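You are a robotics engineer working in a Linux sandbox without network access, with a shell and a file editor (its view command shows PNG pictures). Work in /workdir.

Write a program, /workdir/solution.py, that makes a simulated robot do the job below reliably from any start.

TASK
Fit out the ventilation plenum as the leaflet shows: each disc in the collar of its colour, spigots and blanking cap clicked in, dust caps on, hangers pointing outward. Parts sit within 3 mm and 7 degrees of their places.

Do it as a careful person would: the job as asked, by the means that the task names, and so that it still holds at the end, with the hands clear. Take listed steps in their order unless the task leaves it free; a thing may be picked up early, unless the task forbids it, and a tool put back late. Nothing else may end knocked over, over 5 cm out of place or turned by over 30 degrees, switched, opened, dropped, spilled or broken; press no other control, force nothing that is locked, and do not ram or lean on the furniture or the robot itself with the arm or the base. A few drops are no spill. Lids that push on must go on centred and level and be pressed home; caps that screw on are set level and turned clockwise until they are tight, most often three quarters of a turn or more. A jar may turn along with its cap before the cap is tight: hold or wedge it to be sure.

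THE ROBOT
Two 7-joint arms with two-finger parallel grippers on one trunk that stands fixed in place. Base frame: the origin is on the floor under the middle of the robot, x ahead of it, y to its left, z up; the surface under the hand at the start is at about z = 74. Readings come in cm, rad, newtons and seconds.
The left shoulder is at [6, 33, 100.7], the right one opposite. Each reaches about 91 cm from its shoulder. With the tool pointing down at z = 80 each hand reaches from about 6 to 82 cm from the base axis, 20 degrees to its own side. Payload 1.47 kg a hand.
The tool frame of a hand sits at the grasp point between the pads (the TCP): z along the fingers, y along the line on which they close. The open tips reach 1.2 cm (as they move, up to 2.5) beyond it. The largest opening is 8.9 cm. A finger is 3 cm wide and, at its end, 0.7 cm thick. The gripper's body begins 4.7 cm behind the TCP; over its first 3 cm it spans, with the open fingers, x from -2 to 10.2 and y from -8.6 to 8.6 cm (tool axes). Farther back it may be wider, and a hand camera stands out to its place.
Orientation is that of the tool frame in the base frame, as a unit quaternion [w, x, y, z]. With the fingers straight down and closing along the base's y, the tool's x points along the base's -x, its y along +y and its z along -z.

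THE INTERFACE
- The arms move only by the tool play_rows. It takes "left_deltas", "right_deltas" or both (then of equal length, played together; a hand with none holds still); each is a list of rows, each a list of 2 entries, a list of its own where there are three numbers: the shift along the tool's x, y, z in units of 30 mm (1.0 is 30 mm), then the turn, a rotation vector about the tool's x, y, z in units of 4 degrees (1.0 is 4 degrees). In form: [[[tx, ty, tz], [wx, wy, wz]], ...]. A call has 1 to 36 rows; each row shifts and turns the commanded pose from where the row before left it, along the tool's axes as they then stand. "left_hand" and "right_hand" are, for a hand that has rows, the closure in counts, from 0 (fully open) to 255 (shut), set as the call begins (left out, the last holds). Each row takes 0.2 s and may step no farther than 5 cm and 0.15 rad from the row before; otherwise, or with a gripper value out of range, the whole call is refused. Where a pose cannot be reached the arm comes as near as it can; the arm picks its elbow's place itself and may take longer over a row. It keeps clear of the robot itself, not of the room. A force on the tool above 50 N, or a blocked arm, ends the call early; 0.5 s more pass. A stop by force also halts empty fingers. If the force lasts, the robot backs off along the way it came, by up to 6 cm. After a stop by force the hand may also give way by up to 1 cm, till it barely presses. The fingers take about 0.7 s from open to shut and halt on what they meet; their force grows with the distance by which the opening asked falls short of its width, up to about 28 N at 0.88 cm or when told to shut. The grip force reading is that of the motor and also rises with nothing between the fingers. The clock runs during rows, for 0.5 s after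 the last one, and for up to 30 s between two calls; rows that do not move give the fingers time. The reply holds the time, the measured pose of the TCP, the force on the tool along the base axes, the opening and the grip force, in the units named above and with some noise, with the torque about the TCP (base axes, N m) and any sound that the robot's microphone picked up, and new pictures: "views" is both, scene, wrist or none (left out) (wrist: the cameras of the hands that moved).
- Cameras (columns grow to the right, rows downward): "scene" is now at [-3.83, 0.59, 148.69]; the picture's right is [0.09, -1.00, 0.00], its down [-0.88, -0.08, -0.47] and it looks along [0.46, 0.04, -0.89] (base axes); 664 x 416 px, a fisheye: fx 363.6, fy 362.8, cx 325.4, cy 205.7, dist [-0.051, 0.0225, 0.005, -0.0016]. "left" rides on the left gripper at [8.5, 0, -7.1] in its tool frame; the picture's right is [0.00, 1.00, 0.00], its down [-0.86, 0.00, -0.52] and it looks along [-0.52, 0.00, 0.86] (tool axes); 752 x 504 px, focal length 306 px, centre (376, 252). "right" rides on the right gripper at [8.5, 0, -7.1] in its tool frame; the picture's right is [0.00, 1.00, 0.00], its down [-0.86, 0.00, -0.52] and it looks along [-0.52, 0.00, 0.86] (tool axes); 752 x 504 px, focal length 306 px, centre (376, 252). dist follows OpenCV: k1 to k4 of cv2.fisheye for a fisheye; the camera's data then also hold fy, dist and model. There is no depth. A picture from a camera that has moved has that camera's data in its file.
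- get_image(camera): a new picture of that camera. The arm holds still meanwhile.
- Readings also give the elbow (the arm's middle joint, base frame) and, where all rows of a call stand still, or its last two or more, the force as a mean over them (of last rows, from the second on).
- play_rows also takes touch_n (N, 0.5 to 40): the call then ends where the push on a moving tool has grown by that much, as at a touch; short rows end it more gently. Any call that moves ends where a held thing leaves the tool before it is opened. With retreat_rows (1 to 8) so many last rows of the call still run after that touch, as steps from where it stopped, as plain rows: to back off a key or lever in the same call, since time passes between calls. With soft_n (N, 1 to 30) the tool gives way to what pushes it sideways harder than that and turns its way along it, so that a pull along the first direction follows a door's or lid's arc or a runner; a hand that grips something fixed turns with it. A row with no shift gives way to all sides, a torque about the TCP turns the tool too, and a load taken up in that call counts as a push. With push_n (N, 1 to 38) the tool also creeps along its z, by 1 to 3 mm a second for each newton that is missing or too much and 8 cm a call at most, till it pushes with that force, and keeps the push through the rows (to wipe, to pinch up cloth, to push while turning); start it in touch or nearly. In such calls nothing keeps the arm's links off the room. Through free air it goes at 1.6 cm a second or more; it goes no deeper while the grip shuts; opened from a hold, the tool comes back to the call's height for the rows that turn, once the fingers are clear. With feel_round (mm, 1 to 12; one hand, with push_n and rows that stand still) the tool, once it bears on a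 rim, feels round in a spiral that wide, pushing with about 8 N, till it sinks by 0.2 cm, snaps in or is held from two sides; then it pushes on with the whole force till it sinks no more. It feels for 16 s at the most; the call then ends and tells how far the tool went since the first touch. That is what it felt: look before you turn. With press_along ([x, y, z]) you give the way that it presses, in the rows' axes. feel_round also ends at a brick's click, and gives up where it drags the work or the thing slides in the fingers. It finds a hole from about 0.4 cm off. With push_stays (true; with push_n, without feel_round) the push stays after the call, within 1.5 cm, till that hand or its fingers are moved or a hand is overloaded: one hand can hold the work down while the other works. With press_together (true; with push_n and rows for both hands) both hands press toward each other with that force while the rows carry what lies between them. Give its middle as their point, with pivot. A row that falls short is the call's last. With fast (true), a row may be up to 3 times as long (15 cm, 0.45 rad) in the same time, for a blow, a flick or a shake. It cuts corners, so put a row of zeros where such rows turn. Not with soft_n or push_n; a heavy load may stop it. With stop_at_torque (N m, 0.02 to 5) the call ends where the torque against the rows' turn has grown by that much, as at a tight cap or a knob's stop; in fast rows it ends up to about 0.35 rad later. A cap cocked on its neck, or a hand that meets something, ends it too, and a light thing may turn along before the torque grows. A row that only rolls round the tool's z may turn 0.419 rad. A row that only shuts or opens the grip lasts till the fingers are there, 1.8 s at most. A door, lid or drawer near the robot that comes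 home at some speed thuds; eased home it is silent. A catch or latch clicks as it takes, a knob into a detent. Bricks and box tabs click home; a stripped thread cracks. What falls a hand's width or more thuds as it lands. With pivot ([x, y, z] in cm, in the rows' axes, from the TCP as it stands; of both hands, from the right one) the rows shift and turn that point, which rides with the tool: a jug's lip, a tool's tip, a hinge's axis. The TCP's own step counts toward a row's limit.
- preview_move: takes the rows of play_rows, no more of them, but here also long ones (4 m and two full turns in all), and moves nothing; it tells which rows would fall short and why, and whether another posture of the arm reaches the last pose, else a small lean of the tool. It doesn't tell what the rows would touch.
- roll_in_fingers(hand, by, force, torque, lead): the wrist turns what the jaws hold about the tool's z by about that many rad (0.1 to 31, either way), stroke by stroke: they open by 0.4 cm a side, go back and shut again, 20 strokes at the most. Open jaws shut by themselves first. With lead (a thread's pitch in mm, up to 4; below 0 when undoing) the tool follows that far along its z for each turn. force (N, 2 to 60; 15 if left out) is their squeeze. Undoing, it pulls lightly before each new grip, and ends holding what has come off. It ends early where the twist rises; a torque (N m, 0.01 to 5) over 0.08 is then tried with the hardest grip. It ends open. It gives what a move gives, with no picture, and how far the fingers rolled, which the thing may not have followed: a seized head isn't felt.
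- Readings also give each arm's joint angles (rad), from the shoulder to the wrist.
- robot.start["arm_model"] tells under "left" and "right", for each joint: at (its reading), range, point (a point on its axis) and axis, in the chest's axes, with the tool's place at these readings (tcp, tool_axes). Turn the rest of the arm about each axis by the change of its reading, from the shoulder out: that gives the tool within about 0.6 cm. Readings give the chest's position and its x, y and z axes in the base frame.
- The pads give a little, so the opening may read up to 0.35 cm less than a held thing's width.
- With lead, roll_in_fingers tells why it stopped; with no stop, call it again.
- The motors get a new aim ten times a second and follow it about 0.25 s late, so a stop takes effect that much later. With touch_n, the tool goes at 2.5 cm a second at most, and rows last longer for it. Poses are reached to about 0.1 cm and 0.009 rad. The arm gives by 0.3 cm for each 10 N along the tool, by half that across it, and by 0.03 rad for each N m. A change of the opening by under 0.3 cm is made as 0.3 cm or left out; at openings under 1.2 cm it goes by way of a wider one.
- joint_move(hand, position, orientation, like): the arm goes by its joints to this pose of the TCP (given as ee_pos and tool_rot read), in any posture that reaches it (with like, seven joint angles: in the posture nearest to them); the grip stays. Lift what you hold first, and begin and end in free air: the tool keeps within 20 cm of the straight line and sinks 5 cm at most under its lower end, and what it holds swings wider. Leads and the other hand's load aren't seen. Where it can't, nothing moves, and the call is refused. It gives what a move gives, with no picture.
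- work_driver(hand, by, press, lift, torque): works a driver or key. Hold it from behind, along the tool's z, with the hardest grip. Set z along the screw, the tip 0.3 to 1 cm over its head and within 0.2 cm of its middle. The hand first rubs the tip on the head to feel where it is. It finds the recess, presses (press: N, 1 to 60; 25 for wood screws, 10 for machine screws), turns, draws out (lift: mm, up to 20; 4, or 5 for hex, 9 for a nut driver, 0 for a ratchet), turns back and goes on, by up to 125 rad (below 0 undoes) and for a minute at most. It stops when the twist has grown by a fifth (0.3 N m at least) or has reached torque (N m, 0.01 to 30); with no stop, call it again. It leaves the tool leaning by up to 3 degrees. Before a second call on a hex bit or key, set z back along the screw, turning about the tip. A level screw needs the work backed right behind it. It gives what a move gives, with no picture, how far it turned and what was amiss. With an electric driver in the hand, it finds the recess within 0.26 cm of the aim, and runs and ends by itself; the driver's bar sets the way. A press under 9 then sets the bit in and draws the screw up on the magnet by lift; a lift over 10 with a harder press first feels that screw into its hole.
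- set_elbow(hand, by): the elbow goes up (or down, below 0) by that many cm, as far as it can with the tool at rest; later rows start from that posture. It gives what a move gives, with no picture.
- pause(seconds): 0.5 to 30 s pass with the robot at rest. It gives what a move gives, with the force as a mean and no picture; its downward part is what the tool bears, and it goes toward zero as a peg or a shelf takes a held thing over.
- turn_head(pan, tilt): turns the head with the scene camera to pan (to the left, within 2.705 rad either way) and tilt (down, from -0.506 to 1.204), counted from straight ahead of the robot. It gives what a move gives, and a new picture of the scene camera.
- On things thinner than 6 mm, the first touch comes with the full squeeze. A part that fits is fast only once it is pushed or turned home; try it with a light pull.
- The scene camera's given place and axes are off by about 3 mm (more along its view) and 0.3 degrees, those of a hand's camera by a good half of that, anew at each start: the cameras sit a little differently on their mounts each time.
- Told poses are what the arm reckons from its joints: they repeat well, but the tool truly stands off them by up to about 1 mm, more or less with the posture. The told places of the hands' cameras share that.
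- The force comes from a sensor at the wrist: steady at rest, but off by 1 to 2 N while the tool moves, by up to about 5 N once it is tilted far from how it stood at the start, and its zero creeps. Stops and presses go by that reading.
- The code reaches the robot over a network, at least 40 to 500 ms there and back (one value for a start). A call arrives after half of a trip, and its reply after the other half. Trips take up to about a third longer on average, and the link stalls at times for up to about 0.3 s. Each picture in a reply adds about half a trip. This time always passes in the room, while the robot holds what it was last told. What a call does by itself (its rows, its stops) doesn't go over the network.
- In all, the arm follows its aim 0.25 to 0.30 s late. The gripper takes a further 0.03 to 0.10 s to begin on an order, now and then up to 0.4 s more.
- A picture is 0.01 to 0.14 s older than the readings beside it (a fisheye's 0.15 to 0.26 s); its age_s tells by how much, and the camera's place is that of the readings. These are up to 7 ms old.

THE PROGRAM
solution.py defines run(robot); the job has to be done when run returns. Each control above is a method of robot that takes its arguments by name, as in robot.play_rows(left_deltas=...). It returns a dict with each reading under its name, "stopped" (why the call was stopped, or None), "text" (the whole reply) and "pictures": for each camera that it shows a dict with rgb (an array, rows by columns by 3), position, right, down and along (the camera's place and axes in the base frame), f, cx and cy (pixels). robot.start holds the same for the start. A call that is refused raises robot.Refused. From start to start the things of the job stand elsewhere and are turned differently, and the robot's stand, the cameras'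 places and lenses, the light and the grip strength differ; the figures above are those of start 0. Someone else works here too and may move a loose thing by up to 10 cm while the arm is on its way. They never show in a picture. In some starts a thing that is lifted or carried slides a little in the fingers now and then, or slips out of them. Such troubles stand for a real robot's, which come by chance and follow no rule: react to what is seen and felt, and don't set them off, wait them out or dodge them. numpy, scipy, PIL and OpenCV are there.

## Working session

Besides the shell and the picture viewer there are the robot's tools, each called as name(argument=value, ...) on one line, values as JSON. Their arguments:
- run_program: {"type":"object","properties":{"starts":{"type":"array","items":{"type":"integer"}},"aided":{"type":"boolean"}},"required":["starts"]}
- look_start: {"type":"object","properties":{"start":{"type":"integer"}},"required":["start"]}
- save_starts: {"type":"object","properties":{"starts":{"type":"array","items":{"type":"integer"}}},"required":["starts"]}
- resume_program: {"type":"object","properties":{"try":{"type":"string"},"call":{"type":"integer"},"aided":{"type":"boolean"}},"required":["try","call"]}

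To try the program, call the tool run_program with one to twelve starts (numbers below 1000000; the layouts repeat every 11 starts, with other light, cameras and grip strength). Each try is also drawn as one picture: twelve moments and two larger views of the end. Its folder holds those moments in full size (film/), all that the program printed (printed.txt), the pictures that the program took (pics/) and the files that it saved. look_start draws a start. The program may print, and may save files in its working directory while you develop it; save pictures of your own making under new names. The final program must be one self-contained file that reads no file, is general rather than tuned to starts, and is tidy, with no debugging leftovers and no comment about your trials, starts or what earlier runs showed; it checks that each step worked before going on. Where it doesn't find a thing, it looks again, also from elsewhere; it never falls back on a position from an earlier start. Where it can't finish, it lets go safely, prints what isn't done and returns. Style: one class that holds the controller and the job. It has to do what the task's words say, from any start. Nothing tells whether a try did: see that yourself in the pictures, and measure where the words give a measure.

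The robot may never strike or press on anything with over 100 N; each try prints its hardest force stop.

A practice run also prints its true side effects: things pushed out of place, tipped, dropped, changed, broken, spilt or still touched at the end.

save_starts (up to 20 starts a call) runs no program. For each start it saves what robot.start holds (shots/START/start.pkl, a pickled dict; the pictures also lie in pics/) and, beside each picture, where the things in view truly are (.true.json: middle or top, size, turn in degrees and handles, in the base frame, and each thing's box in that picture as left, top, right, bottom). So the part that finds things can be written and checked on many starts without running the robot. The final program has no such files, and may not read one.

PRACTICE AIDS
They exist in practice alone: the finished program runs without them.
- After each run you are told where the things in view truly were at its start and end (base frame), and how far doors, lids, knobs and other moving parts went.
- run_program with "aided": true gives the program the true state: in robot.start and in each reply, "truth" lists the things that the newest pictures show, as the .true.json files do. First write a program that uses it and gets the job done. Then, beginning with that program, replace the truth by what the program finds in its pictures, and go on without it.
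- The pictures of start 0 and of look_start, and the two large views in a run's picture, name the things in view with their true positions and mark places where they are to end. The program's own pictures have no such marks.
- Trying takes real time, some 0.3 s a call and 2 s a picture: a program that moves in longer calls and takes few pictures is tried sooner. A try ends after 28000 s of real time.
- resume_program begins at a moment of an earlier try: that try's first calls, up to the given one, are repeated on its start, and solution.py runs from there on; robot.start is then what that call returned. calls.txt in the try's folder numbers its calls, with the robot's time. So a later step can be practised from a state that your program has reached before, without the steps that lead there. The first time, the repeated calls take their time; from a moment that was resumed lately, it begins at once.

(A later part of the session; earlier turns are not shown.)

```bash
cd /workdir && cat src/50_job* | head -520
```

```text
# ---------------------------------------------------------------- the job

STILL = [[0, 0, 0], [0, 0, 0]]
CLEARANCE, SWING_CLEARANCE = 2.0, 3.5  # room under the hand at rest, and on long moves, in which the arm lags
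TALLEST_PART = 5.5
PARKED = np.array([31.0, 38.0, 111.0])  # where the left hand waits; the right one waits opposite
PARKED_ARM = np.array([PARKED, (8.0, 29.0, 100.0)])  # its hand, and the near side of its shoulder
MARGINS = ((0.3, np.inf), (0.6, 1.5), (1.2, 0.5))  # room beside the hand, and the cost of not having it


def easiest(plans):
    return min(plans, key=lambda plan: plan.cost)


def new_part(name, colour, T):
    return Record(name=name, colour=colour, kind=KINDS[name], body=KINDS[name].bodies[colour], pose=T,
                  weighed=False, views=[])


class PlenumJob:
    """The controller and the job. A move that fails raises RuntimeError; the job then looks again and goes on."""

    def __init__(self, robot):
        self.robot, self.state = robot, dict(robot.start)
        self.setbacks = (RuntimeError, ValueError, robot.Refused)
        self.arms = {hand: arm_model(robot.start, hand) for hand in SIDES}
        self.mounts = {hand: np.eye(4) for hand in SIDES}
        self.hand, self.held = "left", None
        self.plenum, self.bench, self.bench_levels = None, None, {}
        self.fixtures, self.parts, self.seats = [], [], []
        self.doubt = None  # a place that needs a new look before the job goes on
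        self.click_due = False  # whether a part that clicks is still to be pressed home, or has popped out
        self.tried = []  # tool poses that have been tried; others are preferred next time
        self.shortfalls = {hand: [] for hand in SIDES}  # places that each wrist has failed to reach
        self.viewpoints = itertools.cycle((0, 35, -35))

    # ------------------------------------------------------------ moving

    def call(self, control, **arguments):
        reply = getattr(self.robot, control)(**arguments)
        self.state.update(reply)
        for sound in re.findall("snap|click|pop", "".join(re.findall("(?m)^heard.*", reply["text"]))):
            self.click_due = sound == "pop"
        return reply

    def reading(self, name, hand=None):
        return self.state[f"{hand or self.hand}_{name}"]

    def tool(self, hand=None):
        return from_quaternion(self.reading("ee_pos", hand), self.reading("tool_rot", hand))

    def holds(self, grip):
        return abs(self.reading("grip_width") - grip.width) < 0.4

    def play(self, rows, opening=None, **options):
        """Play rows with the working hand; gives why they were stopped, if they were."""
        if opening is not None:
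            options[self.hand + "_hand"] = int(np.clip(round((FULL_OPENING - opening) / 0.035), 0, 255))
        for first in range(0, len(rows), 36):
            reply = self.call("play_rows", **{self.hand + "_deltas": rows[first:first + 36]}, **options)
            if self.held and not self.holds(self.held.grip):
                self.held, self.doubt = None, apply(self.tool() @ self.held.in_hand, self.held.part.body.middle)
                raise RuntimeError("the part left the fingers")
            if reply["stopped"]:
                return reply["stopped"]
        return None

    def follow(self, ways, opening=None):
        """Go along some ways through free air, more slowly with a part in the hand."""
        arm, pace = self.arms[self.hand], 0.6 if self.held else 1.0
        stops = [T for way in ways for T in eased(way, pace)]
        rows = rows_along([self.tool(), *within_reach(arm, np.array(stops))]) if stops else [STILL]
        stopped = self.play(rows, opening, fast=True)
        if stopped:
            raise RuntimeError(stopped)

    def shift(self, by):
        self.follow([way_between(self.tool(), pose(by) @ self.tool())])

    def safe_levels(self, tools, opening, clearance):
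        """The heights at which these poses keep the hand, and what it holds, clear of everything."""
        narrow, wide = sorted((self.reading("grip_width"), opening or self.reading("grip_width")))
        points = hand_points(math.floor(narrow), math.ceil(wide))
        if self.held:
            points = np.vstack([points, apply(self.held.in_hand, self.held.part.body.corners)])
        floor = np.float32(BENCH_HEIGHT + (TALLEST_PART if self.fixtures else LEAFLET_TOP))
        heights = widened(height_map(self.things(), floor), clearance)
        return tools[:, 2, 3] + clearance - headroom(heights, tools, points)

    def raised(self, tools, opening=None):
        """These poses, each raised as far as it needs to be clear of everything."""
        tools = np.array(tools)
        tools[:, 2, 3] = np.maximum(tools[:, 2, 3], self.safe_levels(tools, opening, CLEARANCE))
        return tools

    def cross_over(self, goal, opening):
        """Go straight up, across over all that stands between, and straight down to the goal."""
        start, arm = self.tool(), self.arms[self.hand]
        roll = postures(arm, goal[None])[0][0, 6] - self.reading("joint angles")[6]
        way = way_between(start, goal, roll * arm.roll_sense)
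        clearance = SWING_CLEARANCE if gap(start, goal) > 5 or turn_between(start, goal) > 20 else CLEARANCE
        way = arched(way, self.safe_levels(way, opening, clearance))
        way = arched(way, self.safe_levels(within_reach(arm, way), opening, clearance))
        if opening and way[0, 2, 3] > start[2, 3] + 1:
            self.shift((way[0] - start)[:3, 3])
        self.follow([way_between(self.tool(), way[0]), way, way_between(way[-1], goal)], opening)

    def travel(self, goal, opening=None):
        """Go to the goal; if the arm falls short on the way, set out once more from there."""
        for _ in range(2):
            self.cross_over(goal, opening)
            if "out of reach" not in self.state["text"]:
                return
            if "other arm" in self.state["text"]:
                self.shift((3, 7 * SIDES[self.hand], 1))

    def lower(self, goal, force):
        """Go slowly down to the goal, ending at a touch; gives how far above it the tool ended."""
        start = self.tool()
        if gap(start, goal) > 2 or turn_between(start, goal) > 10:
            self.shortfalls[self.hand].append(apply(goal, WRIST))
            raise RuntimeError("the arm falls short")
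        way = way_between(start, goal, count=2 + int(np.linalg.norm((goal - start)[:3, 3]) / 0.45))
        self.play(rows_along(way), touch_n=force)
        return self.tool()[2, 3] - goal[2, 3]

    def push(self, force, rows=(STILL,) * 6, **options):
        """Push straight down."""
        self.play(list(rows), push_n=force, press_along=(-self.tool()[2, :3]).tolist(), **options)

    def set_opening(self, opening):
        self.play([STILL], opening)

    def park(self):
        """Take the working hand up and aside, with its elbow up again."""
        goal = pose(PARKED * (1, SIDES[self.hand], 1)) @ spin("z", 180) @ DOWN
        self.travel(goal)
        if gap(self.tool(), goal) > 8:
            raise RuntimeError("the hand does not get clear")
        if abs(self.reading("joint angles")[2]) > 0.3:
            self.call("joint_move", hand=self.hand, position=goal[:3, 3].tolist(), orientation=quaternion_of(goal),
                      like=postures(self.arms[self.hand], goal[None])[0][0].tolist())

    def use(self, hand):
        """Make a hand the working one."""
        if hand != self.hand or abs(self.reading("joint angles")[2]) > 0.7:
            self.park()
        self.hand = hand

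    # ------------------------------------------------------------ looking

    def things(self):
        return self.fixtures + self.parts + [seat.part for seat in self.seats if seat.part]

    def besides(self, part):
        return [thing for thing in self.things() if thing is not part]

    def view_from(self, picture, hand):
        view = develop(picture, hand, self.tool(hand), self.reading("grip_width", hand), self.mounts[hand])
        if hand in self.bench_levels:
            sort_colours(view, self.bench_levels[hand])
        return view

    def look(self):
        return self.view_from(self.call("get_image", camera=self.hand)["pictures"][self.hand], self.hand)

    def look_at(self, point, turn=0, distance=44):
        """Views of a point, one or none, from above and facing the shoulder, or turned so far from that."""
        arm = self.arms[self.hand]
        inward = arm.points[0] - point
        heading = pose(point) @ spin("z", math.degrees(math.atan2(inward[1], inward[0])) + turn)
        back = DOWN @ pose(-CAMERA) @ spin("y", -CAMERA_SLANT) @ pose(-distance * UP) @ spin("y", CAMERA_SLANT)
        tools = self.raised([heading @ spin("y", CAMERA_SLANT - slant) @ back
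                             for slant in (16, 28, 5, 40, -5, -15, -25)], FULL_OPENING)
        reachable = tools[np.isfinite(self.reach_costs(self.hand, tools))]
        if not len(reachable):
            return []
        self.travel(reachable[0], FULL_OPENING)
        return [self.look()]

    def views_around(self, point):
        """Views of a point from three sides, other ones each time."""
        turn = next(self.viewpoints)
        return [view for aside in (-70, 0, 70) for view in self.look_at(point, turn + aside, 36)]

    def find_workplace(self):
        """Find the plenum, set the cameras right by it, and map the bench with all that is on it."""
        views = [self.view_from(self.robot.start["pictures"][hand], hand) for hand in SIDES]
        self.hand = "right"
        self.park()
        for turn in (0, 60, -60):
            for hand, side in SIDES.items():
                self.use(hand)
                views += [view for x in (70, 50, 28) for view in self.look_at((x, 12 * side, BENCH_HEIGHT), turn)]
                self.bench_levels[hand] = bench_level([view for view in views if view.hand == hand])
            for view in views:
                sort_colours(view, self.bench_levels[view.hand])
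            T = find_plenum(views)
            if T is not None:
                break
        else:
            raise RuntimeError("the plenum is not in sight")
        for hand in reversed(SIDES):
            self.use(hand)
            views += self.look_at(apply(T, (0, 0, LID)), 80 * SIDES[hand], 34)
            views += [view for x in (12, -16) for view in self.look_at(apply(T, (x, 42 * SIDES[hand], 0)))]
        T, self.mounts = calibrate(views, T, self.mounts)
        self.plenum, self.bench = Record(body=PLENUM, pose=T), find_bench(views, T)
        leaflet = find_leaflet(views, self.bench, self.plenum)
        self.fixtures = [self.plenum] + ([] if leaflet is None else [Record(body=LEAFLET_ROOM, pose=leaflet)])
        self.fixtures += [Record(body=RACK, pose=rack) for rack, support in find_things(
            views, RACK_KIND, "wood", grown(self.bench, -3), T[2, 3], self.fixtures)[:1] if support > 0.25]
        self.list_seats(collar_colours(views, T))
        self.take_stock(views, self.bench)
        if len(self.parts) < len(self.seats):
            self.take_stock(self.views_of_bench(), self.bench)

    def list_seats(self, colours):
        def add(name, colour, place, heading):
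            T = self.plenum.pose @ pose((*place, KINDS[name].seat)) @ spin("z", heading)
            self.seats.append(Record(name=name, colour=colour, pose=T, part=None))
        for side in SIDES.values():
            add("hanger", "grey", (0, 13.85 * side), 90 * side)
        for place, colour in zip(COLLARS, colours):
            stack = {"disc": colour, "spigot": "grey", "dust cap": "red"}
            for name, shade in ({"blanking cap": "black"} if colour == "black" else stack).items():
                add(name, shade, place, 90)

    def empty_seats(self, name, colour=None):
        return [seat for seat in self.seats if not seat.part and seat.name == name and colour in (None, seat.colour)]

    def missing(self, name, colour):
        """How many parts of a sort are still needed beyond those that are known."""
        known = sum((part.name, part.colour) == (name, colour) for part in self.parts)
        return len(self.empty_seats(name, colour)) - known

    def admit(self, views, name, colour, found, least):
        """Count the best of what was found among the loose parts, as far as such parts are missing."""
        for T, support in sorted(found, key=lambda item: -item[1]):
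            part = new_part(name, colour, T)
            apart = all(np.linalg.norm(middle_of(other) - middle_of(part)) > 3 for other in self.parts)
            if apart and support > least and self.missing(name, colour):
                if askew(part.kind, T) > TUMBLED:
                    part.views = clearest(views, middle_of(part), self.things(), 3)
                self.parts.append(part)

    def in_seats(self, views, name, colour):
        """Fitted poses and their support for parts that have fallen into an open seat."""
        others = self.things()
        for seat in self.empty_seats(name):
            part = new_part(name, colour, seat.pose)
            T = best_match(views, part.body, seat.pose, seat.pose, grid([0], [0], span(90, 10)),
                           grid([0], [0], np.arange(0, part.kind.entry + 0.5, 0.2)), others)
            part.pose, support = fit(views, part.body, T, (0.3, 0.3, 0.3, 3, 3, 3), others)
            if support > SIGHTED and coloured(views, part, others) > 0.5:
                yield part.pose, support

    def take_stock(self, views, area, stale=False, fallen=None):
        """Find the missing parts in an area, the grey ones last, as they are the hardest to tell.

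        Those known in its stale share are found anew. The kind that may have fallen is sought lying in any way.
        """
        self.parts = [part for part in self.parts if not lookup(area & stale, cells_of(middle_of(part)))]
        area, level = area & grown(self.bench, -1), self.plenum.pose[2, 3]
        for name in ("disc", "dust cap", "spigot", "blanking cap", "hanger"):
            for colour in (colour for colour in KINDS[name].bodies if self.missing(name, colour)):
                search = (views, KINDS[name], colour, area, level, self.things())
                found = find_things(*search)
                if name == fallen:
                    found += [*find_fallen(*search, perched=False), *self.in_seats(views, name, colour)]
                self.admit(views, name, colour, found, SIGHTED if colour == "grey" else 0.3)
                if name == fallen and self.missing(name, colour):
                    self.admit(views, name, colour, find_fallen(*search, perched=True), CERTAIN)

    def look_around(self, name):
        """Take stock around the place in doubt, where a part of this kind may have fallen."""
        point, self.doubt = np.r_[self.doubt[:2], BENCH_HEIGHT], None
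        if point[1] * SIDES[self.hand] < -15:
            self.use("left" if point[1] > 0 else "right")
        views = self.views_around(point)
        if len(views) > 1:
            self.take_stock(views, around(point, 26), around(point, 16), name)

    def views_of_bench(self):
        """Views of the whole bench, other ones each time."""
        views, turn = [], 2 * next(self.viewpoints)
        for hand in sorted(SIDES, key=lambda hand: hand != self.hand):
            self.use(hand)
            for x, y in ((-18, 14), (14, 14), (14, 42), (-18, 42)):
                views += self.look_at(apply(self.plenum.pose, (x, y * SIDES[hand], 0)), turn * SIDES[hand], 40)
        return views

    # ------------------------------------------------------------ planning

    def reach_costs(self, hand, tools):
        """How awkward each tool pose is for a hand; infinite where it is out of reach or near the parked arm."""
        points = apply(tools, [(0, 0, 0), (5, 0, -7), (0, 0, -14), WRIST])
        costs = strain(self.arms[hand], tools)
        for wrist in self.shortfalls[hand]:
            costs += 4 * (np.linalg.norm(points[:, -1] - wrist, axis=1) < 14)
        points[..., 1] *= -SIDES[hand]
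        across, offsets = points[:, 0, 1], points[:, :, None] - PARKED_ARM
        apart = np.hypot(offsets[..., 0].clip(min=0), offsets[..., 1]).min((1, 2))
        crossing = (across - 10).clip(min=0) / 12 + (25 - apart).clip(min=0) / 8
        return costs + np.where((across < 30) & (apart > 17), crossing, np.inf)

    def site(self, T, part=None, seat=None, things=None):
        """A pose for a part, with height maps of what stands around it; walls may stand beyond the bench."""
        ground = np.where(grown(self.bench, 4), self.plenum.pose[2, 3], 200).astype(np.float32)
        ground[:, :self.bench.any(0).argmax()] = BENCH_HEIGHT
        heights = height_map(things or self.besides(part), ground, T)
        return Record(pose=T, part=part, seat=seat, maps=[widened(heights, margin) for margin, _ in MARGINS], costs={})

    def efforts(self, site, hand, grip):
        """The cost of each of a grip's tool poses at a site; infinite where the hand has no room or no reach."""
        tools = (site.pose @ grip.tools).reshape(-1, 4, 4)
        if id(grip) not in site.costs:
            costs, points = np.where(tools[:, 2, 2] < -0.2, 0, np.inf), hand_points(grip.width, grip.opening)
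            for heights, (_, cost) in zip(site.maps, MARGINS):
                left = np.isfinite(costs)
                costs[left] += np.where(headroom(heights, tools[left], points) < 0.12, cost, 0)
            for tool in self.tried:
                costs += 3 * (np.linalg.norm(tools - tool, axis=(1, 2)) < 1.5)
            site.costs[id(grip)] = costs
        if (hand, id(grip)) not in site.costs:
            costs = site.costs[id(grip)] + np.where(forearm_room(self.arms[hand], site.maps[-1], tools) < 0, 12, 0)
            for height in (0, 8):
                left = np.isfinite(costs)
                if left.any():
                    costs[left] += self.reach_costs(hand, lifted(tools[left], height)) / 2
            site.costs[hand, id(grip)] = costs.reshape(grip.tools.shape[:2])
        return site.costs[hand, id(grip)]

    def route(self, source, target, grips, hands=SIDES):
        """The easiest hand and grasp for taking a part from one site to another."""
        best = Record(cost=np.inf)
        for hand, grip in itertools.product(hands, grips):
            turning = np.linalg.norm((source.pose @ grip.tools - self.tool(hand))[..., :3, :3], axis=(2, 3))
            taking = self.efforts(source, hand, grip) + 0.3 * turning
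            if np.isinf(taking).all():
                continue
            leaving = self.efforts(target, hand, grip)
            costs = taking.min(1) + leaving.min(1) + grip.costs + 0.4 * (hand != self.hand)
            choice = costs.argmin()
            if costs[choice] < best.cost:
                taken, left = (grip.tools[choice, each[choice].argmin()] for each in (taking, leaving))
                best = Record(cost=costs[choice], hand=hand, grip=grip, grasp=taken, source=source, target=target,
                              goal=target.pose @ left @ inverse(taken))
        return best

    def room_at(self, points, things):
        """How far each point lies from the nearest of some things and from the bench's edge."""
        free = self.bench & (height_map(things, np.float32(0)) == 0)
        return CELL * lookup(cv2.distanceTransform(free.astype(np.uint8), cv2.DIST_L2, 3), cells_of(points))

    def free_spots(self):
        """Places with room for a part, the handiest for both hands first."""
        spots = grid(np.arange(28, 70), np.arange(-45, 46), [self.plenum.pose[2, 3]])
        room = self.room_at(spots, self.things())
        merit = 3 * room.clip(max=9) - np.hypot(spots[:, 0] - 44, spots[:, 1] / 1.5)
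        spots = spots[room > 5.5][np.argsort(-merit[room > 5.5])]
        while len(spots):
            yield spots[0]
            spots = spots[np.linalg.norm(spots - spots[0], axis=1) > 6]

    def detour(self, source, targets):
        """The easiest way to set a part down on the bench so that a hand can take it on to one of the targets."""
        kind, best = source.part.kind, Record(cost=np.inf)
        maps = self.site(np.eye(4), source.part).maps
        for tried, spot in enumerate(self.free_spots()):
            if tried >= (3 if best.cost < np.inf else 10):
                break
            for rest in kind.lays:
                stop = Record(pose=pose(spot) @ rest, seat=None, maps=maps, costs={})
                onward = min(self.route(stop, target, kind.grips[:1]).cost for target in targets)
                if onward < best.cost:
                    plan = self.route(source, stop, kind.grips)
                    plan.cost += onward
                    best = easiest([best, plan])
        return best

    def righting(self, source):
        """The easiest way to take a part that has tumbled and let it go, low over the bench, more nearly upright."""
        part, best = source.part, Record(cost=np.inf)
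        maps = [heights + 1.2 for heights in source.maps]
        for spot, hand, grip in itertools.product(list(self.free_spots())[:8], SIDES, part.kind.grips[1:]):
            taking, tools = self.efforts(source, hand, grip) + grip.costs[:, None], pose(spot) @ RELEASES
            if np.isinf(taking).all():
                continue
            tools[:, 2, 3] += 0.2 - headroom(maps[-1], tools, hand_points(grip.width, grip.opening))
            leaving = self.reach_costs(hand, tools) + self.reach_costs(hand, lifted(tools, 8))
            tools, leaving = tools[np.isfinite(leaving)], leaving[np.isfinite(leaving)] / 2
            for choice in np.flatnonzero(np.isfinite(taking).any(1)):
                held = grip.tools[choice, taking[choice].argmin()]
                goals = tools @ inverse(held)
                goals[:, 2, 3] -= headroom(source.maps[0], goals, part.body.corners[::2]).clip(max=0)
                falls = apply(goals, [part.body.middle])[:, 0, 2] - spot[2]
                costs = 6 + taking[choice].min() + leaving + (askew(part.kind, goals) / 20) ** 2 + (falls / 2) ** 2
                if costs.min(initial=np.inf) < best.cost:
                    goal = goals[costs.argmin()]
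                    best = Record(cost=costs.min(), hand=hand, grip=grip, grasp=held, source=source, goal=goal,
                                  target=Record(pose=goal, seat=None, maps=maps, costs={}))
        return best

    def way_out(self, source):
        """The easiest drag that takes a part to where the fingers have room for it."""
        part, best = source.part, Record(cost=np.inf)
        start = laid_flat(part.kind, part.body, part.pose, self.plenum.pose[2, 3])
        if part.name == "hanger" and np.abs(start - part.pose).max() < 3 and askew(part.kind, part.pose) < TUMBLED:
            touch, pivot, turns, room = STRADDLE, pose(apply(start, HANGER_BEND)), span(60, 20), 0
        else:
            start = part.pose
            touch, pivot, turns, room = fingertips(part.body, start), pose(middle_of(part)), [0], 12
        drags = grid(span(14, 2), span(14, 2), turns)
        drags = drags[np.linalg.norm(drags[:, :2], axis=1) > 2.5]
        lengths = 7 + np.linalg.norm(drags / (5, 5, 40), axis=1)
        lengths += (room - self.room_at(apply(pivot, drags), self.besides(part))).clip(min=0)
        least = min((self.efforts(source, hand, touch)[:, 0] + touch.costs).min() for hand in SIDES)
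        for length, (x, y, turn) in zip(np.sort(lengths), drags[lengths.argsort()]):
            if least + length + 0.5 >= best.cost:
                break
            way = way_between(pivot, pivot @ pose((x, y, 0)) @ spin("z", turn), count=13) @ inverse(pivot) @ start
            outlines = apply(way, part.body.edges[:, 0])
            overlaps = (lookup(source.maps[0], cells_of(outlines)) > outlines[..., 2] + 0.3).sum(1)
            if overlaps[-1] or overlaps.max() > overlaps[0] + 2:
                continue
            stops = [Record(pose=T, maps=source.maps, costs={}) for T in way[3::3]]
            for hand in SIDES:
                costs = self.efforts(source, hand, touch)[:, 0]
                for stop in stops:
                    if np.isfinite(costs).any():
                        costs = np.maximum(costs, self.efforts(stop, hand, touch)[:, 0])
                costs = costs + touch.costs + length
                if costs.min() < best.cost:
                    costs += 2 * min(self.efforts(stops[-1], taker, grip).min()
                                     for taker in SIDES for grip in part.kind.grips)
                if costs.min() < best.cost:
                    best = Record(cost=costs.min(), hand=hand, grip=touch, grasp=touch.tools[costs.argmin(), 0],
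                                  source=source, target=None, moves=way @ inverse(start))
        return best

    def way_round(self, source):
        """The easiest move on the bench that brings a part nearer to being fitted."""
        part = source.part
        seats = self.empty_seats(part.name, part.colour)
        plan = self.detour(source, [self.site(seat.pose, seat=seat) for seat in seats])
        tumbled = askew(part.kind, part.pose) > TUMBLED
        if plan.cost > 10 and tumbled:
            plan = easiest([plan, self.righting(source)])
        if plan.cost == np.inf or plan.cost > 8 and part.name == "hanger" and not tumbled:
            plan = easiest([plan, self.way_out(source)])
        return plan

    def hemmed_in(self, part):
        """Whether the fingers will be short of room for a part when the plenum is built up as far as its step."""
        before = list(KINDS)[:list(KINDS).index(part.name)]
        things = self.fixtures + [other for other in self.parts if other is not part and other.name not in before]
        things += [new_part(seat.name, seat.colour, seat.pose) for seat in self.seats
                   if seat.name in before + [part.name]]
        source = self.site(part.pose, part, things=things)
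        return all(self.efforts(source, hand, grip).min() > 2 for grip in part.kind.grips for hand in SIDES)

    def freeing(self, part):
        """A move on the bench that helps to get at a part: its own if there is one, else that of a neighbour."""
        def distance(other):
            return np.linalg.norm(middle_of(other) - middle_of(part))
        plans = (self.way_round(self.site(other.pose, other))
                 for other in sorted(self.parts, key=distance) if distance(other) < 13)
        return next((plan for plan in plans if plan.cost < np.inf), Record(cost=np.inf))

    def plan(self, seats):
        """The next move: free any part that would be hard to get at later, clear the plenum, fit the easiest part."""
        for part in self.parts:
            plan = self.freeing(part) if not part.weighed and self.hemmed_in(part) else Record(cost=np.inf)
            if plan.cost < np.inf:
                return plan
            part.weighed = True
        targets = [self.site(seat.pose, seat=seat) for seat in seats]
        loose = [part for part in self.parts if part.name == seats[0].name]
        on_top = [part for part in loose if middle_of(part)[2] > BENCH_HEIGHT + LID - 1]
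        sources = [self.site(part.pose, part) for part in on_top or loose]
        plans = [[self.route(source, target, source.part.kind.grips[:source.part.colour == target.seat.colour])
                  for target in targets] for source in sources]
        pairing = min(itertools.permutations(range(len(targets)), len(sources)),
                      key=lambda order: sum(min(row[i].cost, 20) for row, i in zip(plans, order)))
        best = easiest(row[i] for row, i in zip(plans, pairing))
        for source in sources:
            if best.cost > 6:
                best = easiest([best, self.way_round(source) if best.cost < np.inf else self.freeing(source.part)])
        if best.cost == np.inf:
            self.doubt = middle_of(sources[0].part)
            raise RuntimeError("there is no way to take the part")
        return best

    # ------------------------------------------------------------ handling parts

    def locate(self, part):
        """Measure a loose part from close by; if it has tumbled, the views in which it was found count too."""
        views, others = [self.look(), *part.views], self.besides(part)
        T = best_match(views, part.body, part.pose, pose(middle_of(part)), grid([0], [0], span(30, 5)),
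                       grid(span(0.6, 0.1), span(0.6, 0.1), [0]), others)
        part.pose, support = settle(views, part.kind, part.body, T, self.plenum.pose[2, 3], others)
        if support < SIGHTED or part.views and coloured(views[:1], part, others) < 0.4:
            raise RuntimeError("the part is not where it was")

    def approach(self, plan):
        """Bring the plan's hand over its part, and measure that."""
        part = plan.source.part
        self.use(plan.hand)
        self.doubt = middle_of(part)
        stand_off = lifted(part.pose @ plan.grasp @ pose(-4 * UP), 6)
        self.travel(self.raised([stand_off], plan.grip.opening)[0], plan.grip.opening)
        self.locate(part)

    def reach_down(self, tool, beyond, force, tolerance):
        """Lower the fingers to a pose, or to a touch up to so far beyond it."""
        self.travel(lifted(tool, 5))
        if self.lower(lifted(tool, -beyond), force) - beyond > tolerance:
```

```bash
cd /workdir && sed -n 518,700p src/50_job.py
```

```text
        """Lower the fingers to a pose, or to a touch up to so far beyond it."""
        self.travel(lifted(tool, 5))
        if self.lower(lifted(tool, -beyond), force) - beyond > tolerance:
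            raise RuntimeError("something is in the fingers' way")

    def drag(self, plan):
        """Press the fingertips on a part and slide it over the bench."""
        self.approach(plan)
        self.reach_down(plan.source.part.pose @ plan.grasp, 1, 3, 1)
        self.push(5, [STILL] * 2 + rows_along(plan.moves @ self.tool()))
        self.doubt = apply(plan.moves[-1], self.doubt)
        self.shift(8 * UP)

    def pick(self, plan):
        """Take the plan's part; gives the pose in which it is to be left."""
        part, expected = plan.source.part, middle_of(plan.source.part)
        self.approach(plan)
        renewed = self.route(self.site(part.pose, part), plan.target, [plan.grip], [plan.hand])
        if renewed.cost < np.inf:
            plan = renewed
        elif np.linalg.norm(middle_of(part) - expected) > 0.3:
            raise RuntimeError("there is no room for the fingers")
        self.reach_down(part.pose @ plan.grasp, 0, 6, 0.35)
        self.set_opening(0)
        if not self.holds(plan.grip):
            self.set_opening(plan.grip.opening)
            raise RuntimeError("the fingers missed the part")
        in_hand = inverse(plan.grasp)
        in_hand[::2, 3] = (inverse(self.tool()) @ part.pose)[::2, 3]
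        self.parts = [other for other in self.parts if other is not part]
        self.held, self.doubt = Record(part=part, grip=plan.grip, in_hand=in_hand), None
        return plan.goal

    def measure_held(self, view, caution):
        """See how the part sits in the fingers; it may have slid. One view tells little of its distance."""
        body, sight = self.held.part.body, view.tool @ pose(1.5 * UP) @ spin("y", -CAMERA_SLANT - 3)
        T = best_match([view], body, view.tool @ self.held.in_hand, sight, grid([0], span(12, 3), [0]),
                       grid(span(1.2, 0.1), [0], span(0.9, 0.3)), caution=caution)
        T, support = fit([view], body, T, (0.2, 0.01, 1 / caution ** 2, 0.1, 0.3, 0.3), frame=sight)
        if support > 0.33:
            self.held.in_hand = inverse(view.tool) @ T

    def let_go(self, T, back=0):
        """Open the fingers, draw them back so far and rise; gives the part, which is left at this pose."""
        held, self.held = self.held, None
        held.part.pose, held.part.views, self.doubt = T, [], apply(T, held.part.body.middle)
        self.set_opening(held.grip.opening)
        clear = self.tool() @ pose(-back * UP)
        self.follow([way_between(self.tool(), clear), way_between(clear, lifted(clear, 10))])
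        return held.part

    def set_down(self, goal):
        """Put the held part on the bench; the place that it came from is known to be free."""
        tool = goal @ inverse(self.held.in_hand)
        self.travel(lifted(tool, 4))
        if self.lower(lifted(tool, -1), 4) > 2 and goal is not self.held.part.pose:
            self.doubt = goal[:3, 3]
            raise RuntimeError("something lies where the part was to go")
        doubt, topples = self.doubt, askew(self.held.part.kind, goal) > 5
        self.parts.append(self.let_go(goal, 4 * topples))
        if not topples:
            self.doubt = doubt

    def line_up(self, goal, caution):
        """Hold the part over its seat and measure both; gives the tool's pose for the part to be home."""
        held = self.held
        self.travel(self.raised([lifted(goal, held.part.kind.entry + 4) @ inverse(held.in_hand)])[0])
        view = self.look()
        self.measure_held(view, caution)
        others = self.besides(self.plenum) + [Record(body=held.part.body, pose=view.tool @ held.in_hand)]
        plenum, _ = fit([view], PLENUM, self.plenum.pose, (0.05, 0.05, 0.005, 0, 0, 0.1), others, goal,
                        (3, 3, 2, 2, 1.5))
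        return plenum @ inverse(self.plenum.pose) @ goal @ inverse(held.in_hand)

    def enter(self, home):
        """Lower the part into the mouth of its seat, feeling for it if need be; gives whether it went in."""
        kind = self.held.part.kind

        def height():
            return self.tool()[2, 3] - home[2, 3]
        self.travel(lifted(home, kind.entry + 2.2))
        if self.lower(lifted(home, -0.3), 4) > 0.7:
            self.push(10)
        if height() > kind.inside:
            self.push(10, feel_round=5)
            self.lower(lifted(self.tool(), -0.3 - height()), 6)
        return height() < kind.inside

    def press_home(self):
        """Push the held part home, harder if a click stays out; without one, a light pull tells whether it is fast."""
        kind = self.held.part.kind
        self.push(CLICK_FORCE if self.click_due else kind.push)
        if self.click_due:
            self.lower(lifted(self.tool(), -1.5), CLICK_FORCE)
        if self.click_due and kind.clicks:
            pull = way_between(self.tool(), lifted(self.tool(), 0.6), count=13)
            self.click_due = not self.play(rows_along(pull), touch_n=4)
        return not (self.click_due and kind.clicks)

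    def insert(self, seat, goal):
        """Fit the held part in its seat, and check that it is there."""
        origin = self.held.part.pose
        self.click_due |= self.held.part.kind.clicks
        inside = np.linalg.norm((origin - goal)[:3, 3]) < 0.6 and tilt_of(origin) < 4
        if not (inside and self.press_home()) and not any(
                self.enter(self.line_up(goal, caution)) and self.press_home() for caution in (10, 3, 10)):
            raise RuntimeError("the part does not go home")
        part = self.let_go(goal)
        if not self.sits(part, [self.look()]) and not self.sits(part, self.views_around(middle_of(part))):
            raise RuntimeError("the part is not in its seat")
        seat.part, self.doubt = part, None

    def sits(self, part, views):
        """Whether the views show a part at its place."""
        T, support = fit(views, part.body, part.pose, (0.1, 0.1, 0.1, 0.5, 0.5, 3), self.things())
        moved = np.linalg.norm((T - part.pose)[:3, 3])
        return support > 0.35 and moved < 0.4 and coloured(views, part, self.things()) > 0.5

    # ------------------------------------------------------------ the steps

    def carry_out(self, plan):
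        try:
            if plan.target is None:
                self.drag(plan)
            elif plan.target.seat:
                self.insert(plan.target.seat, self.pick(plan))
            else:
                self.set_down(self.pick(plan))
        finally:
            self.tried.append(plan.source.pose @ plan.grasp)

    def do_step(self, name):
        """Fill all seats of a kind."""
        searches = 0
        for _ in range(40):
            seats, loose = self.empty_seats(name), sum(part.name == name for part in self.parts)
            if not seats:
                return
            try:
                if self.held:
                    self.set_down(self.held.part.pose)
                elif self.doubt is not None:
                    self.look_around(name)
                elif loose < len(seats) and searches < (1 if loose else 5):
                    searches += 1
                    self.take_stock(self.views_of_bench(), self.bench, searches > 1, name)
                elif loose:
                    self.carry_out(self.plan(seats))
                else:
                    raise LookupError(f"a {name} is nowhere to be seen")
            except self.setbacks as setback:
                print(f"{name}: {setback}")
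        raise LookupError(f"no way was found to fit a {name}")

    def withdraw(self):
        """Put back what the hand still holds, and take the hand clear."""
        try:
            if self.held:
                self.set_down(self.held.part.pose)
            self.park()
        except self.setbacks as setback:
            print(f"withdrawing: {setback}")

    def run(self):
        try:
            self.find_workplace()
            for name in KINDS:
                self.do_step(name)
            print("The plenum is fitted out.")
        except (LookupError, *self.setbacks) as reason:
            left = [f"{seat.colour} {seat.name}" for seat in self.seats if not seat.part]
            print(f"Not finished, as {reason}. Not fitted: {', '.join(left) or 'all parts'}.")
        self.withdraw()


def run(robot):
    PlenumJob(robot).run()
```

```bash
cd /workdir && cat src/20_vision.py; cat src/00_head.py
```

```text
# ---------------------------------------------------------------- pictures

# Hues as log(R / B) and log(G / sqrt(R B)), counted from the hue of the bench top.
HUES = {"bench": (0, 0), "grey": (-0.21, 0), "wood": (0.27, 0.05), "red": (0.75, -0.42), "orange": (0.95, 0.03),
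        "yellow": (0.9, 0.42), "green": (-0.28, 0.5), "blue": (-0.9, -0.1), "purple": (-0.47, -0.48)}
CHANNELS = np.array([[1 / 3, 1 / 3, 1 / 3], [1, 0, -1], [-0.5, 1, -0.5]], np.float32)
SUBLEVELS = 64
SIGHTED, CERTAIN = 0.42, 0.52  # shares of a thing's outline that show
TUMBLED = 30  # the tilt from which a part no longer counts as merely propped up


def log_levels(colours):
    """Log brightness and the two hues of each pixel."""
    return cv2.transform(np.log(colours / np.float32(SUBLEVELS) + 16), CHANNELS)


def develop(picture, hand, tool, opening, mount):
    """A view: smoothed colours, the strength and direction of edges, the pixels clear of the hand, and the camera."""
    colours = cv2.GaussianBlur(picture["rgb"].astype(np.int16) * SUBLEVELS, (0, 0), 0.7)
    levels = log_levels(colours)
    dx, dy = (cv2.Sobel(levels, cv2.CV_32F, *order, scale=1 / 8) for order in ((1, 0), (0, 1)))
    xx, yy, xy = (cv2.GaussianBlur(np.einsum("ijk,ijk->ij", a, b), (0, 0), 0.7)
                  for a, b in ((dx, dx), (dy, dy), (dx, dy)))
    grain = np.dstack([xx - yy, 2 * xy]) / (xx + yy + 0.03 ** 2)[..., None]
    told = pose(picture["position"], np.array([picture[axis] for axis in ("right", "down", "along")]).T)
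    told = pose(told[:3, 3], turn_of(told))
    view = Record(colours=colours, grain=(grain * 127).astype(np.int8), hand=hand, tool=tool, told=told,
                  camera=told @ mount, focal=picture["f"], centre=np.array([picture["cx"], picture["cy"]]) - 0.5)
    view.free = clear_of(view, [apply(tool, np.maximum(solid.corners, (-99, -99, -6)))
                                for solid in fingers(round(opening, 1), round(opening, 1)).solids], 4)
    return view


def clear_of(view, hulls, margin):
    """The pixels that lie clear, by a margin, of the picture's border and of the hulls of some sets of points."""
    covered = np.ones(view.colours.shape[:2], np.uint8)
    covered[1:-1, 1:-1] = 0
    for corners in hulls:
        cv2.fillConvexPoly(covered, cv2.convexHull(project(view, corners).clip(-9999, 9999).astype(np.int32)), 1)
    return cv2.dilate(covered, np.ones((2 * margin + 1,) * 2, np.uint8)) == 0


def hulls_of(things):
    return [apply(thing.pose, solid.corners) for thing in things for solid in thing.body.solids]


def project(view, points):
    local = apply(inverse(view.camera), points)
    return local[..., :2] / np.maximum(local[..., 2:], 0.1) * view.focal + view.centre


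def lookup(image, pixels):
    """The nearest pixels of an image; those outside it come from its border."""
    columns = (pixels[..., 0] + 0.5).clip(0, image.shape[1] - 1).astype(np.intp)
    rows = (pixels[..., 1] + 0.5).clip(0, image.shape[0] - 1).astype(np.intp)
    return image.reshape(-1, *image.shape[2:]).take(rows * image.shape[1] + columns, axis=0)


def bench_level(views):
    """Brightness and hue of the bench top: the commonest brownish colour in these views."""
    levels = np.concatenate([log_levels(view.colours[::4, ::4])[view.free[::4, ::4]] for view in views])
    level = np.array([0, 0.27, 0])
    for width in (0.15, 0.12, 0.08):
        level = np.median(levels[np.abs(levels[:, 1:] - level[1:]).max(1) < width], axis=0)
    return level


def sort_colours(view, bench):
    """Give each pixel the number of its nearest hue, and its brightness over that of the bench."""
    levels = log_levels(view.colours) - bench.astype(np.float32)
    nearest = np.full(levels.shape[:2], np.inf, np.float32)
    view.hues = np.zeros(levels.shape[:2], np.uint8)
    for number, (a, b) in enumerate(HUES.values()):
        distance = (levels[..., 1] - a) ** 2 + (levels[..., 2] - b) ** 2
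        view.hues[distance < nearest] = number
        nearest = np.minimum(nearest, distance)
    view.brightness = (levels[..., 0] * 50).clip(-127, 127).astype(np.int8)


def showing(view, pixels, colour):
    """Which pixels have a colour; black and white are the dark and the bright greys."""
    if colour in HUES:
        return lookup(view.hues, pixels) == list(HUES).index(colour)
    brightness = lookup(view.brightness, pixels) / 50
    if colour == "white":
        return (showing(view, pixels, "grey") | showing(view, pixels, "bench")) & (brightness > 0.4)
    return showing(view, pixels, "grey") & (brightness < -0.15)


def colour_share(views, points, colour, others=()):
    """For each point, the share of the views that show a colour there; none counts where it shows another thing."""
    agree, seen, hulls = np.zeros(len(points)), np.full(len(points), 1e-6), hulls_of(others)
    for view in views:
        pixels = project(view, points)
        free = lookup(view.free & clear_of(view, hulls, 1), pixels)
        agree += showing(view, pixels, colour) & free
        seen += free
    return agree / seen


def coloured(views, part, others):
    """The share of a part's body, as far as the views show its place, that has the part's colour."""
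    body, agree = part.body, [False]
    points = apply(part.pose, body.middle + 0.8 * (body.edges[:, 0] - body.middle))
    for view in views:
        shown = lookup(view.free, project(view, points))
        for other in others:
            shown &= ~hidden(other.body, other.pose, points, view.camera[:3, 3], 0)
        agree.extend(showing(view, project(view, points[shown]), part.colour))
    return np.mean(agree)


# ---------------------------------------------------------------- outlines

def outline(view, body, T, others=()):
    """The points of a shape's outline that a view shows, and the normals of the outline in the picture."""
    eye = view.camera[:3, 3]
    sight = apply(inverse(T), eye) - body.edges[:, 0]
    edges = body.edges[(body.edges[:, 2] * sight).sum(1) * (body.edges[:, 3] * sight).sum(1) < 0]
    points, tangents = apply(T, edges[:, 0]), edges[:, 1] @ T[:3, :3].T
    shown = lookup(view.free, project(view, points)) & ~hidden(body, T, points, eye, -0.02)
    middle = apply(T, body.middle)
    way = unit(eye - middle)
    for other in others:
        apart = middle_of(other) - middle
        if np.linalg.norm(apart - way * max(apart @ way, 0)) < body.radius + other.body.radius:
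            shown &= ~hidden(other.body, other.pose, points, eye, 0.1)
    points, tangents = points[shown], tangents[shown]
    along = unit(project(view, points + 0.01 * tangents) - project(view, points))
    return points, along[:, ::-1] * (1, -1)


def unexplained(view, things):
    """The view without the edges that known things account for."""
    grain = view.grain.copy()
    for thing in things:
        points, normals = outline(view, thing.body, thing.pose)
        ends = project(view, points)[:, None] + normals[:, None, ::-1] * ((-2, 2), (2, -2))
        cv2.polylines(grain, ends.round().astype(np.int32), False, 0, 3)
    return Record(**{**vars(view), "grain": grain})


def agreement(view, pixels, normals):
    """From -1 to 1: how clearly the picture has an edge with that normal at each pixel."""
    grain = lookup(view.grain, pixels)
    a, b = normals[..., 0], normals[..., 1]
    return grain[..., 0] * ((a * a - b * b) / 127) + grain[..., 1] * (2 * a * b / 127)


def match_shifts(views, body, T, shifts, others=()):
    """For each shift of a shape from a pose, how well its outline lies on edges in the views."""
    total, count = np.zeros(len(shifts)), 30
    for view in views:
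        points, normals = outline(view, body, T, others)
        stride = 1 + len(points) * len(shifts) // 100000
        points, normals = points[::stride], normals[::stride]
        total += agreement(view, project(view, points + shifts[:, None]), normals).sum(1) * stride
        count += len(points) * stride
    return total / count


def best_match(views, body, T, frame, turns, shifts, others=(), caution=1):
    """The pose that suits the views best among some turns and shifts of T in a frame; caution favours small ones."""
    turned = [stepped(T, np.r_[0, 0, 0, np.radians(turn)], frame) for turn in turns]
    shifts = shifts @ frame[:3, :3].T
    scores = np.array([match_shifts(views, body, candidate, shifts, others) for candidate in turned])
    scores -= caution * (0.002 * np.linalg.norm(turns, axis=1)[:, None] + 0.03 * np.linalg.norm(shifts, axis=1))
    turn, shift = np.unravel_index(scores.argmax(), scores.shape)
    return pose(shifts[shift]) @ turned[turn]


def edge_terms(view, body, T, others, reach):
    """Pair the outline's points with picture edges up to reach pixels away.

    Gives the points, how their pixels move across the outline as they move, the misses and the weights.
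    """
    points, normals = outline(view, body, T, others)
    if not len(points):
        return Record(points=points, slopes=points, misses=np.zeros(0), weights=np.zeros(0), support=np.zeros(0))
    offsets = np.arange(-reach - 1, reach + 1.1, 0.5)
    probes = project(view, points)[:, None] + normals[:, None] * offsets[:, None]
    profile = cv2.remap(view.colours, probes.astype(np.float32), None, cv2.INTER_LINEAR,
                        borderMode=cv2.BORDER_REPLICATE) @ CHANNELS.T
    change = np.linalg.norm(profile[:, 2:] - profile[:, :-2], axis=2)
    before, here, after = change[:, :-2], change[:, 1:-1], change[:, 2:]
    clarity = agreement(view, probes[:, 2:-2], normals[:, None]).clip(min=0) * ((here >= before) & (here > after))
    best = np.arange(len(points)), (clarity * np.sqrt(here) * np.exp(-(offsets[2:-2] / reach) ** 2)).argmax(1)
    between = (after - before)[best] / np.maximum((2 * here - before - after)[best], 1e-6) / 4
    misses = offsets[2:-2][best[1]] + between.clip(-0.25, 0.25)
    local = apply(inverse(view.camera), points)
    scale = view.focal / local[:, 2]
    slopes = np.column_stack([normals, -(normals * local[:, :2]).sum(1) / local[:, 2]]) * scale[:, None]
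    return Record(points=points, slopes=slopes @ view.camera[:3, :3].T, misses=misses,
                  weights=clarity[best] / (1 + (misses / (0.4 * reach)) ** 2),
                  support=clarity[best] * (np.abs(misses) < 0.8 + 0.04 * scale))


def jacobian(terms, frame):
    """How the outline's pixels move as its points are stepped in a frame."""
    turning = np.cross(terms.points - frame[:3, 3], terms.slopes)
    return np.hstack([terms.slopes @ frame[:3, :3], turning @ frame[:3, :3]])


def stiffness(slack):
    """The weight of a prior that lets a pose shift by slack[:3] cm and turn by slack[3:] degrees."""
    return 1 / np.maximum(np.r_[slack[:3], np.radians(slack[3:])], 1e-5) ** 2


def fit(views, body, T, slack, others=(), frame=None, reaches=(4, 3, 2, 2, 1.5)):
    """Move a shape from a pose onto the edges in the views; gives the pose and the share of its outline seen."""
    frame = pose(apply(T, body.middle)) if frame is None else frame
    step, prior = np.zeros(6), stiffness(slack)
    for reach in reaches:
        normal, pull, support = np.diag(prior), -prior * step, []
        for view in views:
            terms = edge_terms(view, body, stepped(T, step, frame), others, reach)
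            J = jacobian(terms, frame @ pose(step[:3]))
            normal = normal + J.T * terms.weights @ J
            pull = pull + J.T * terms.weights @ terms.misses
            support.extend(terms.support)
        step = step + np.linalg.solve(normal, pull)
    return stepped(T, step, frame), sum(support) / (len(support) + 10)


def askew(kind, T):
    """By how many degrees a thing at a pose, or at each of a stack, is tilted from its usual way of lying."""
    return np.degrees(np.arccos(np.clip(T[..., 2, :3] @ kind.rests[0][2, :3], -1, 1)))


def laid_flat(kind, body, T, level):
    """The nearest pose in which a thing lies on the bench in its usual way."""
    up = T[:3, :3] @ kind.rests[0][2, :3]
    turn = unit(np.cross(up, UP)) * math.acos(np.clip(up[2], -1, 1))
    T = stepped(T, np.r_[0, 0, 0, turn], pose(apply(T, body.middle)))
    return lifted(T, level - apply(T, body.corners)[:, 2].min())


def settle(views, kind, body, T, level, others):
    """Fit a thing as lying flat on the bench, unless it clearly fits better propped up; gives pose and support."""
    free = fit(views, body, T, (0.5, 0.5, 0.3, 4, 4, 5), others)
    flat = laid_flat(kind, body, free[0], level)
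    if askew(kind, free[0]) > TUMBLED or abs(flat[2, 3] - free[0][2, 3]) > 2:
        return free
    flat = best_match(views, body, flat, pose(apply(flat, body.middle)), grid([0], [0], span(4, 2)),
                      grid(span(0.6, 0.1), span(0.6, 0.1), [0]), others)
    flat = fit(views, body, flat, (0.5, 0.5, 0.03, 0, 0, 5), others)
    return flat if flat[1] > free[1] - 0.08 else free


def calibrate(views, T, mounts):
    """Fit the plenum's pose and the errors of both cameras' mounts together; gives the pose and the mounts."""
    hands = list(mounts)
    prior = np.concatenate([stiffness((5, 5, 0.03, 0, 0, 10))] + [stiffness((0.03, 0.03, 0.05, 0.04, 0.04, 0.04))] * 2)
    steps = np.concatenate([np.zeros(6)] + [np.r_[mounts[hand][:3, 3], turn_of(mounts[hand])] for hand in hands])
    steps[2] = T[2, 3] - BENCH_HEIGHT
    start = lifted(T, -steps[2])
    for reach in (7, 6, 5, 4, 3, 2, 2, 1.5):
        normal, pull = np.diag(prior), -prior * steps
        for view in views:
            terms = edge_terms(view, PLENUM, T, (), reach)
            J, column = np.zeros((len(terms.points), 18)), 6 + 6 * hands.index(view.hand)
            J[:, :6], J[:, column:column + 6] = jacobian(terms, T), -jacobian(terms, view.camera)
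            normal = normal + J.T * terms.weights @ J
            pull = pull + J.T * terms.weights @ terms.misses
        steps = steps + np.linalg.solve(normal, pull)
        T = start @ pose(steps[:3], steps[3:6])
        mounts = {hand: pose(step[:3], step[3:]) for hand, step in zip(hands, steps[6:].reshape(2, 6))}
        for view in views:
            view.camera = view.told @ mounts[view.hand]
    return T, mounts
"""Fit out the ventilation plenum in the leaflet's order: hangers, discs, blanking cap, spigots, dust caps.

Parts are found by colour and measured by fitting their outlines to the hand cameras' pictures.
Grasps are planned against a height map of the bench and the arms' kinematics.
Lengths are in cm, forces in N and angles in degrees; joint angles and rotation vectors are in rad.
"""
import itertools
import math
import re
from functools import lru_cache
from types import SimpleNamespace as Record

import cv2
import numpy as np

cv2.setNumThreads(1)


# ---------------------------------------------------------------- poses (4 x 4 matrices)

UP = np.array([0.0, 0.0, 1.0])


def pose(position=(0, 0, 0), turn=(0, 0, 0)):
    """Pose from a position and either a rotation vector or a rotation matrix."""
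    turn = np.asarray(turn, float)
    T = np.eye(4)
    T[:3, :3] = turn if turn.ndim == 2 else cv2.Rodrigues(turn)[0]
    T[:3, 3] = position
    return T


def spin(axis, degrees):
    return pose(turn=np.eye(3)["xyz".index(axis)] * math.radians(degrees))


def inverse(T):
    return pose(-T[:3, 3] @ T[:3, :3], T[:3, :3].T)


def apply(T, points):
    """Points moved by a pose, or by each of a stack of poses."""
    points = np.asarray(points, float)
    if T.ndim == 2:
        return points @ T[:3, :3].T + T[:3, 3]
    return points @ T[:, :3, :3].transpose(0, 2, 1) + T[:, None, :3, 3]


def lifted(T, height):
    return pose(UP * height) @ T


def turn_of(T):
    return cv2.Rodrigues(np.ascontiguousarray(T[:3, :3]))[0].ravel()


def from_quaternion(position, quaternion):
    axis = np.array(quaternion[1:], float)
    return pose(position, 2 * math.atan2(np.linalg.norm(axis), quaternion[0]) * unit(axis))


def quaternion_of(T):
    half = np.linalg.norm(turn_of(T)) / 2
    return [math.cos(half), *(math.sin(half) * unit(turn_of(T))).tolist()]


def turn_between(A, B):
    return math.degrees(np.linalg.norm(turn_of(inverse(A) @ B)))


def tilt_of(T):
    return math.degrees(math.acos(np.clip(T[2, 2], -1, 1)))


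def gap(A, B):
    """Level distance between the origins of two poses."""
    return float(np.linalg.norm(A[:2, 3] - B[:2, 3]))


def stepped(T, step, frame):
    """The pose shifted by step[:3] and turned by step[3:], both in the given frame."""
    return frame @ pose(step[:3], step[3:]) @ inverse(frame) @ T


def unit(vectors):
    return vectors / np.maximum(np.linalg.norm(vectors, axis=-1, keepdims=True), 1e-9)


def grid(*axes):
    return np.stack(np.meshgrid(*axes, indexing="ij"), -1).reshape(-1, len(axes)).astype(float)


def span(limit, step):
    """Evenly spaced values from -limit to limit."""
    return np.linspace(-limit, limit, 2 * round(limit / step) + 1)


def circle(radius, count, height=0.0):
    angles = np.arange(count) * 2 * np.pi / count
    return np.column_stack([radius * np.cos(angles), radius * np.sin(angles), np.full(count, height)])
```

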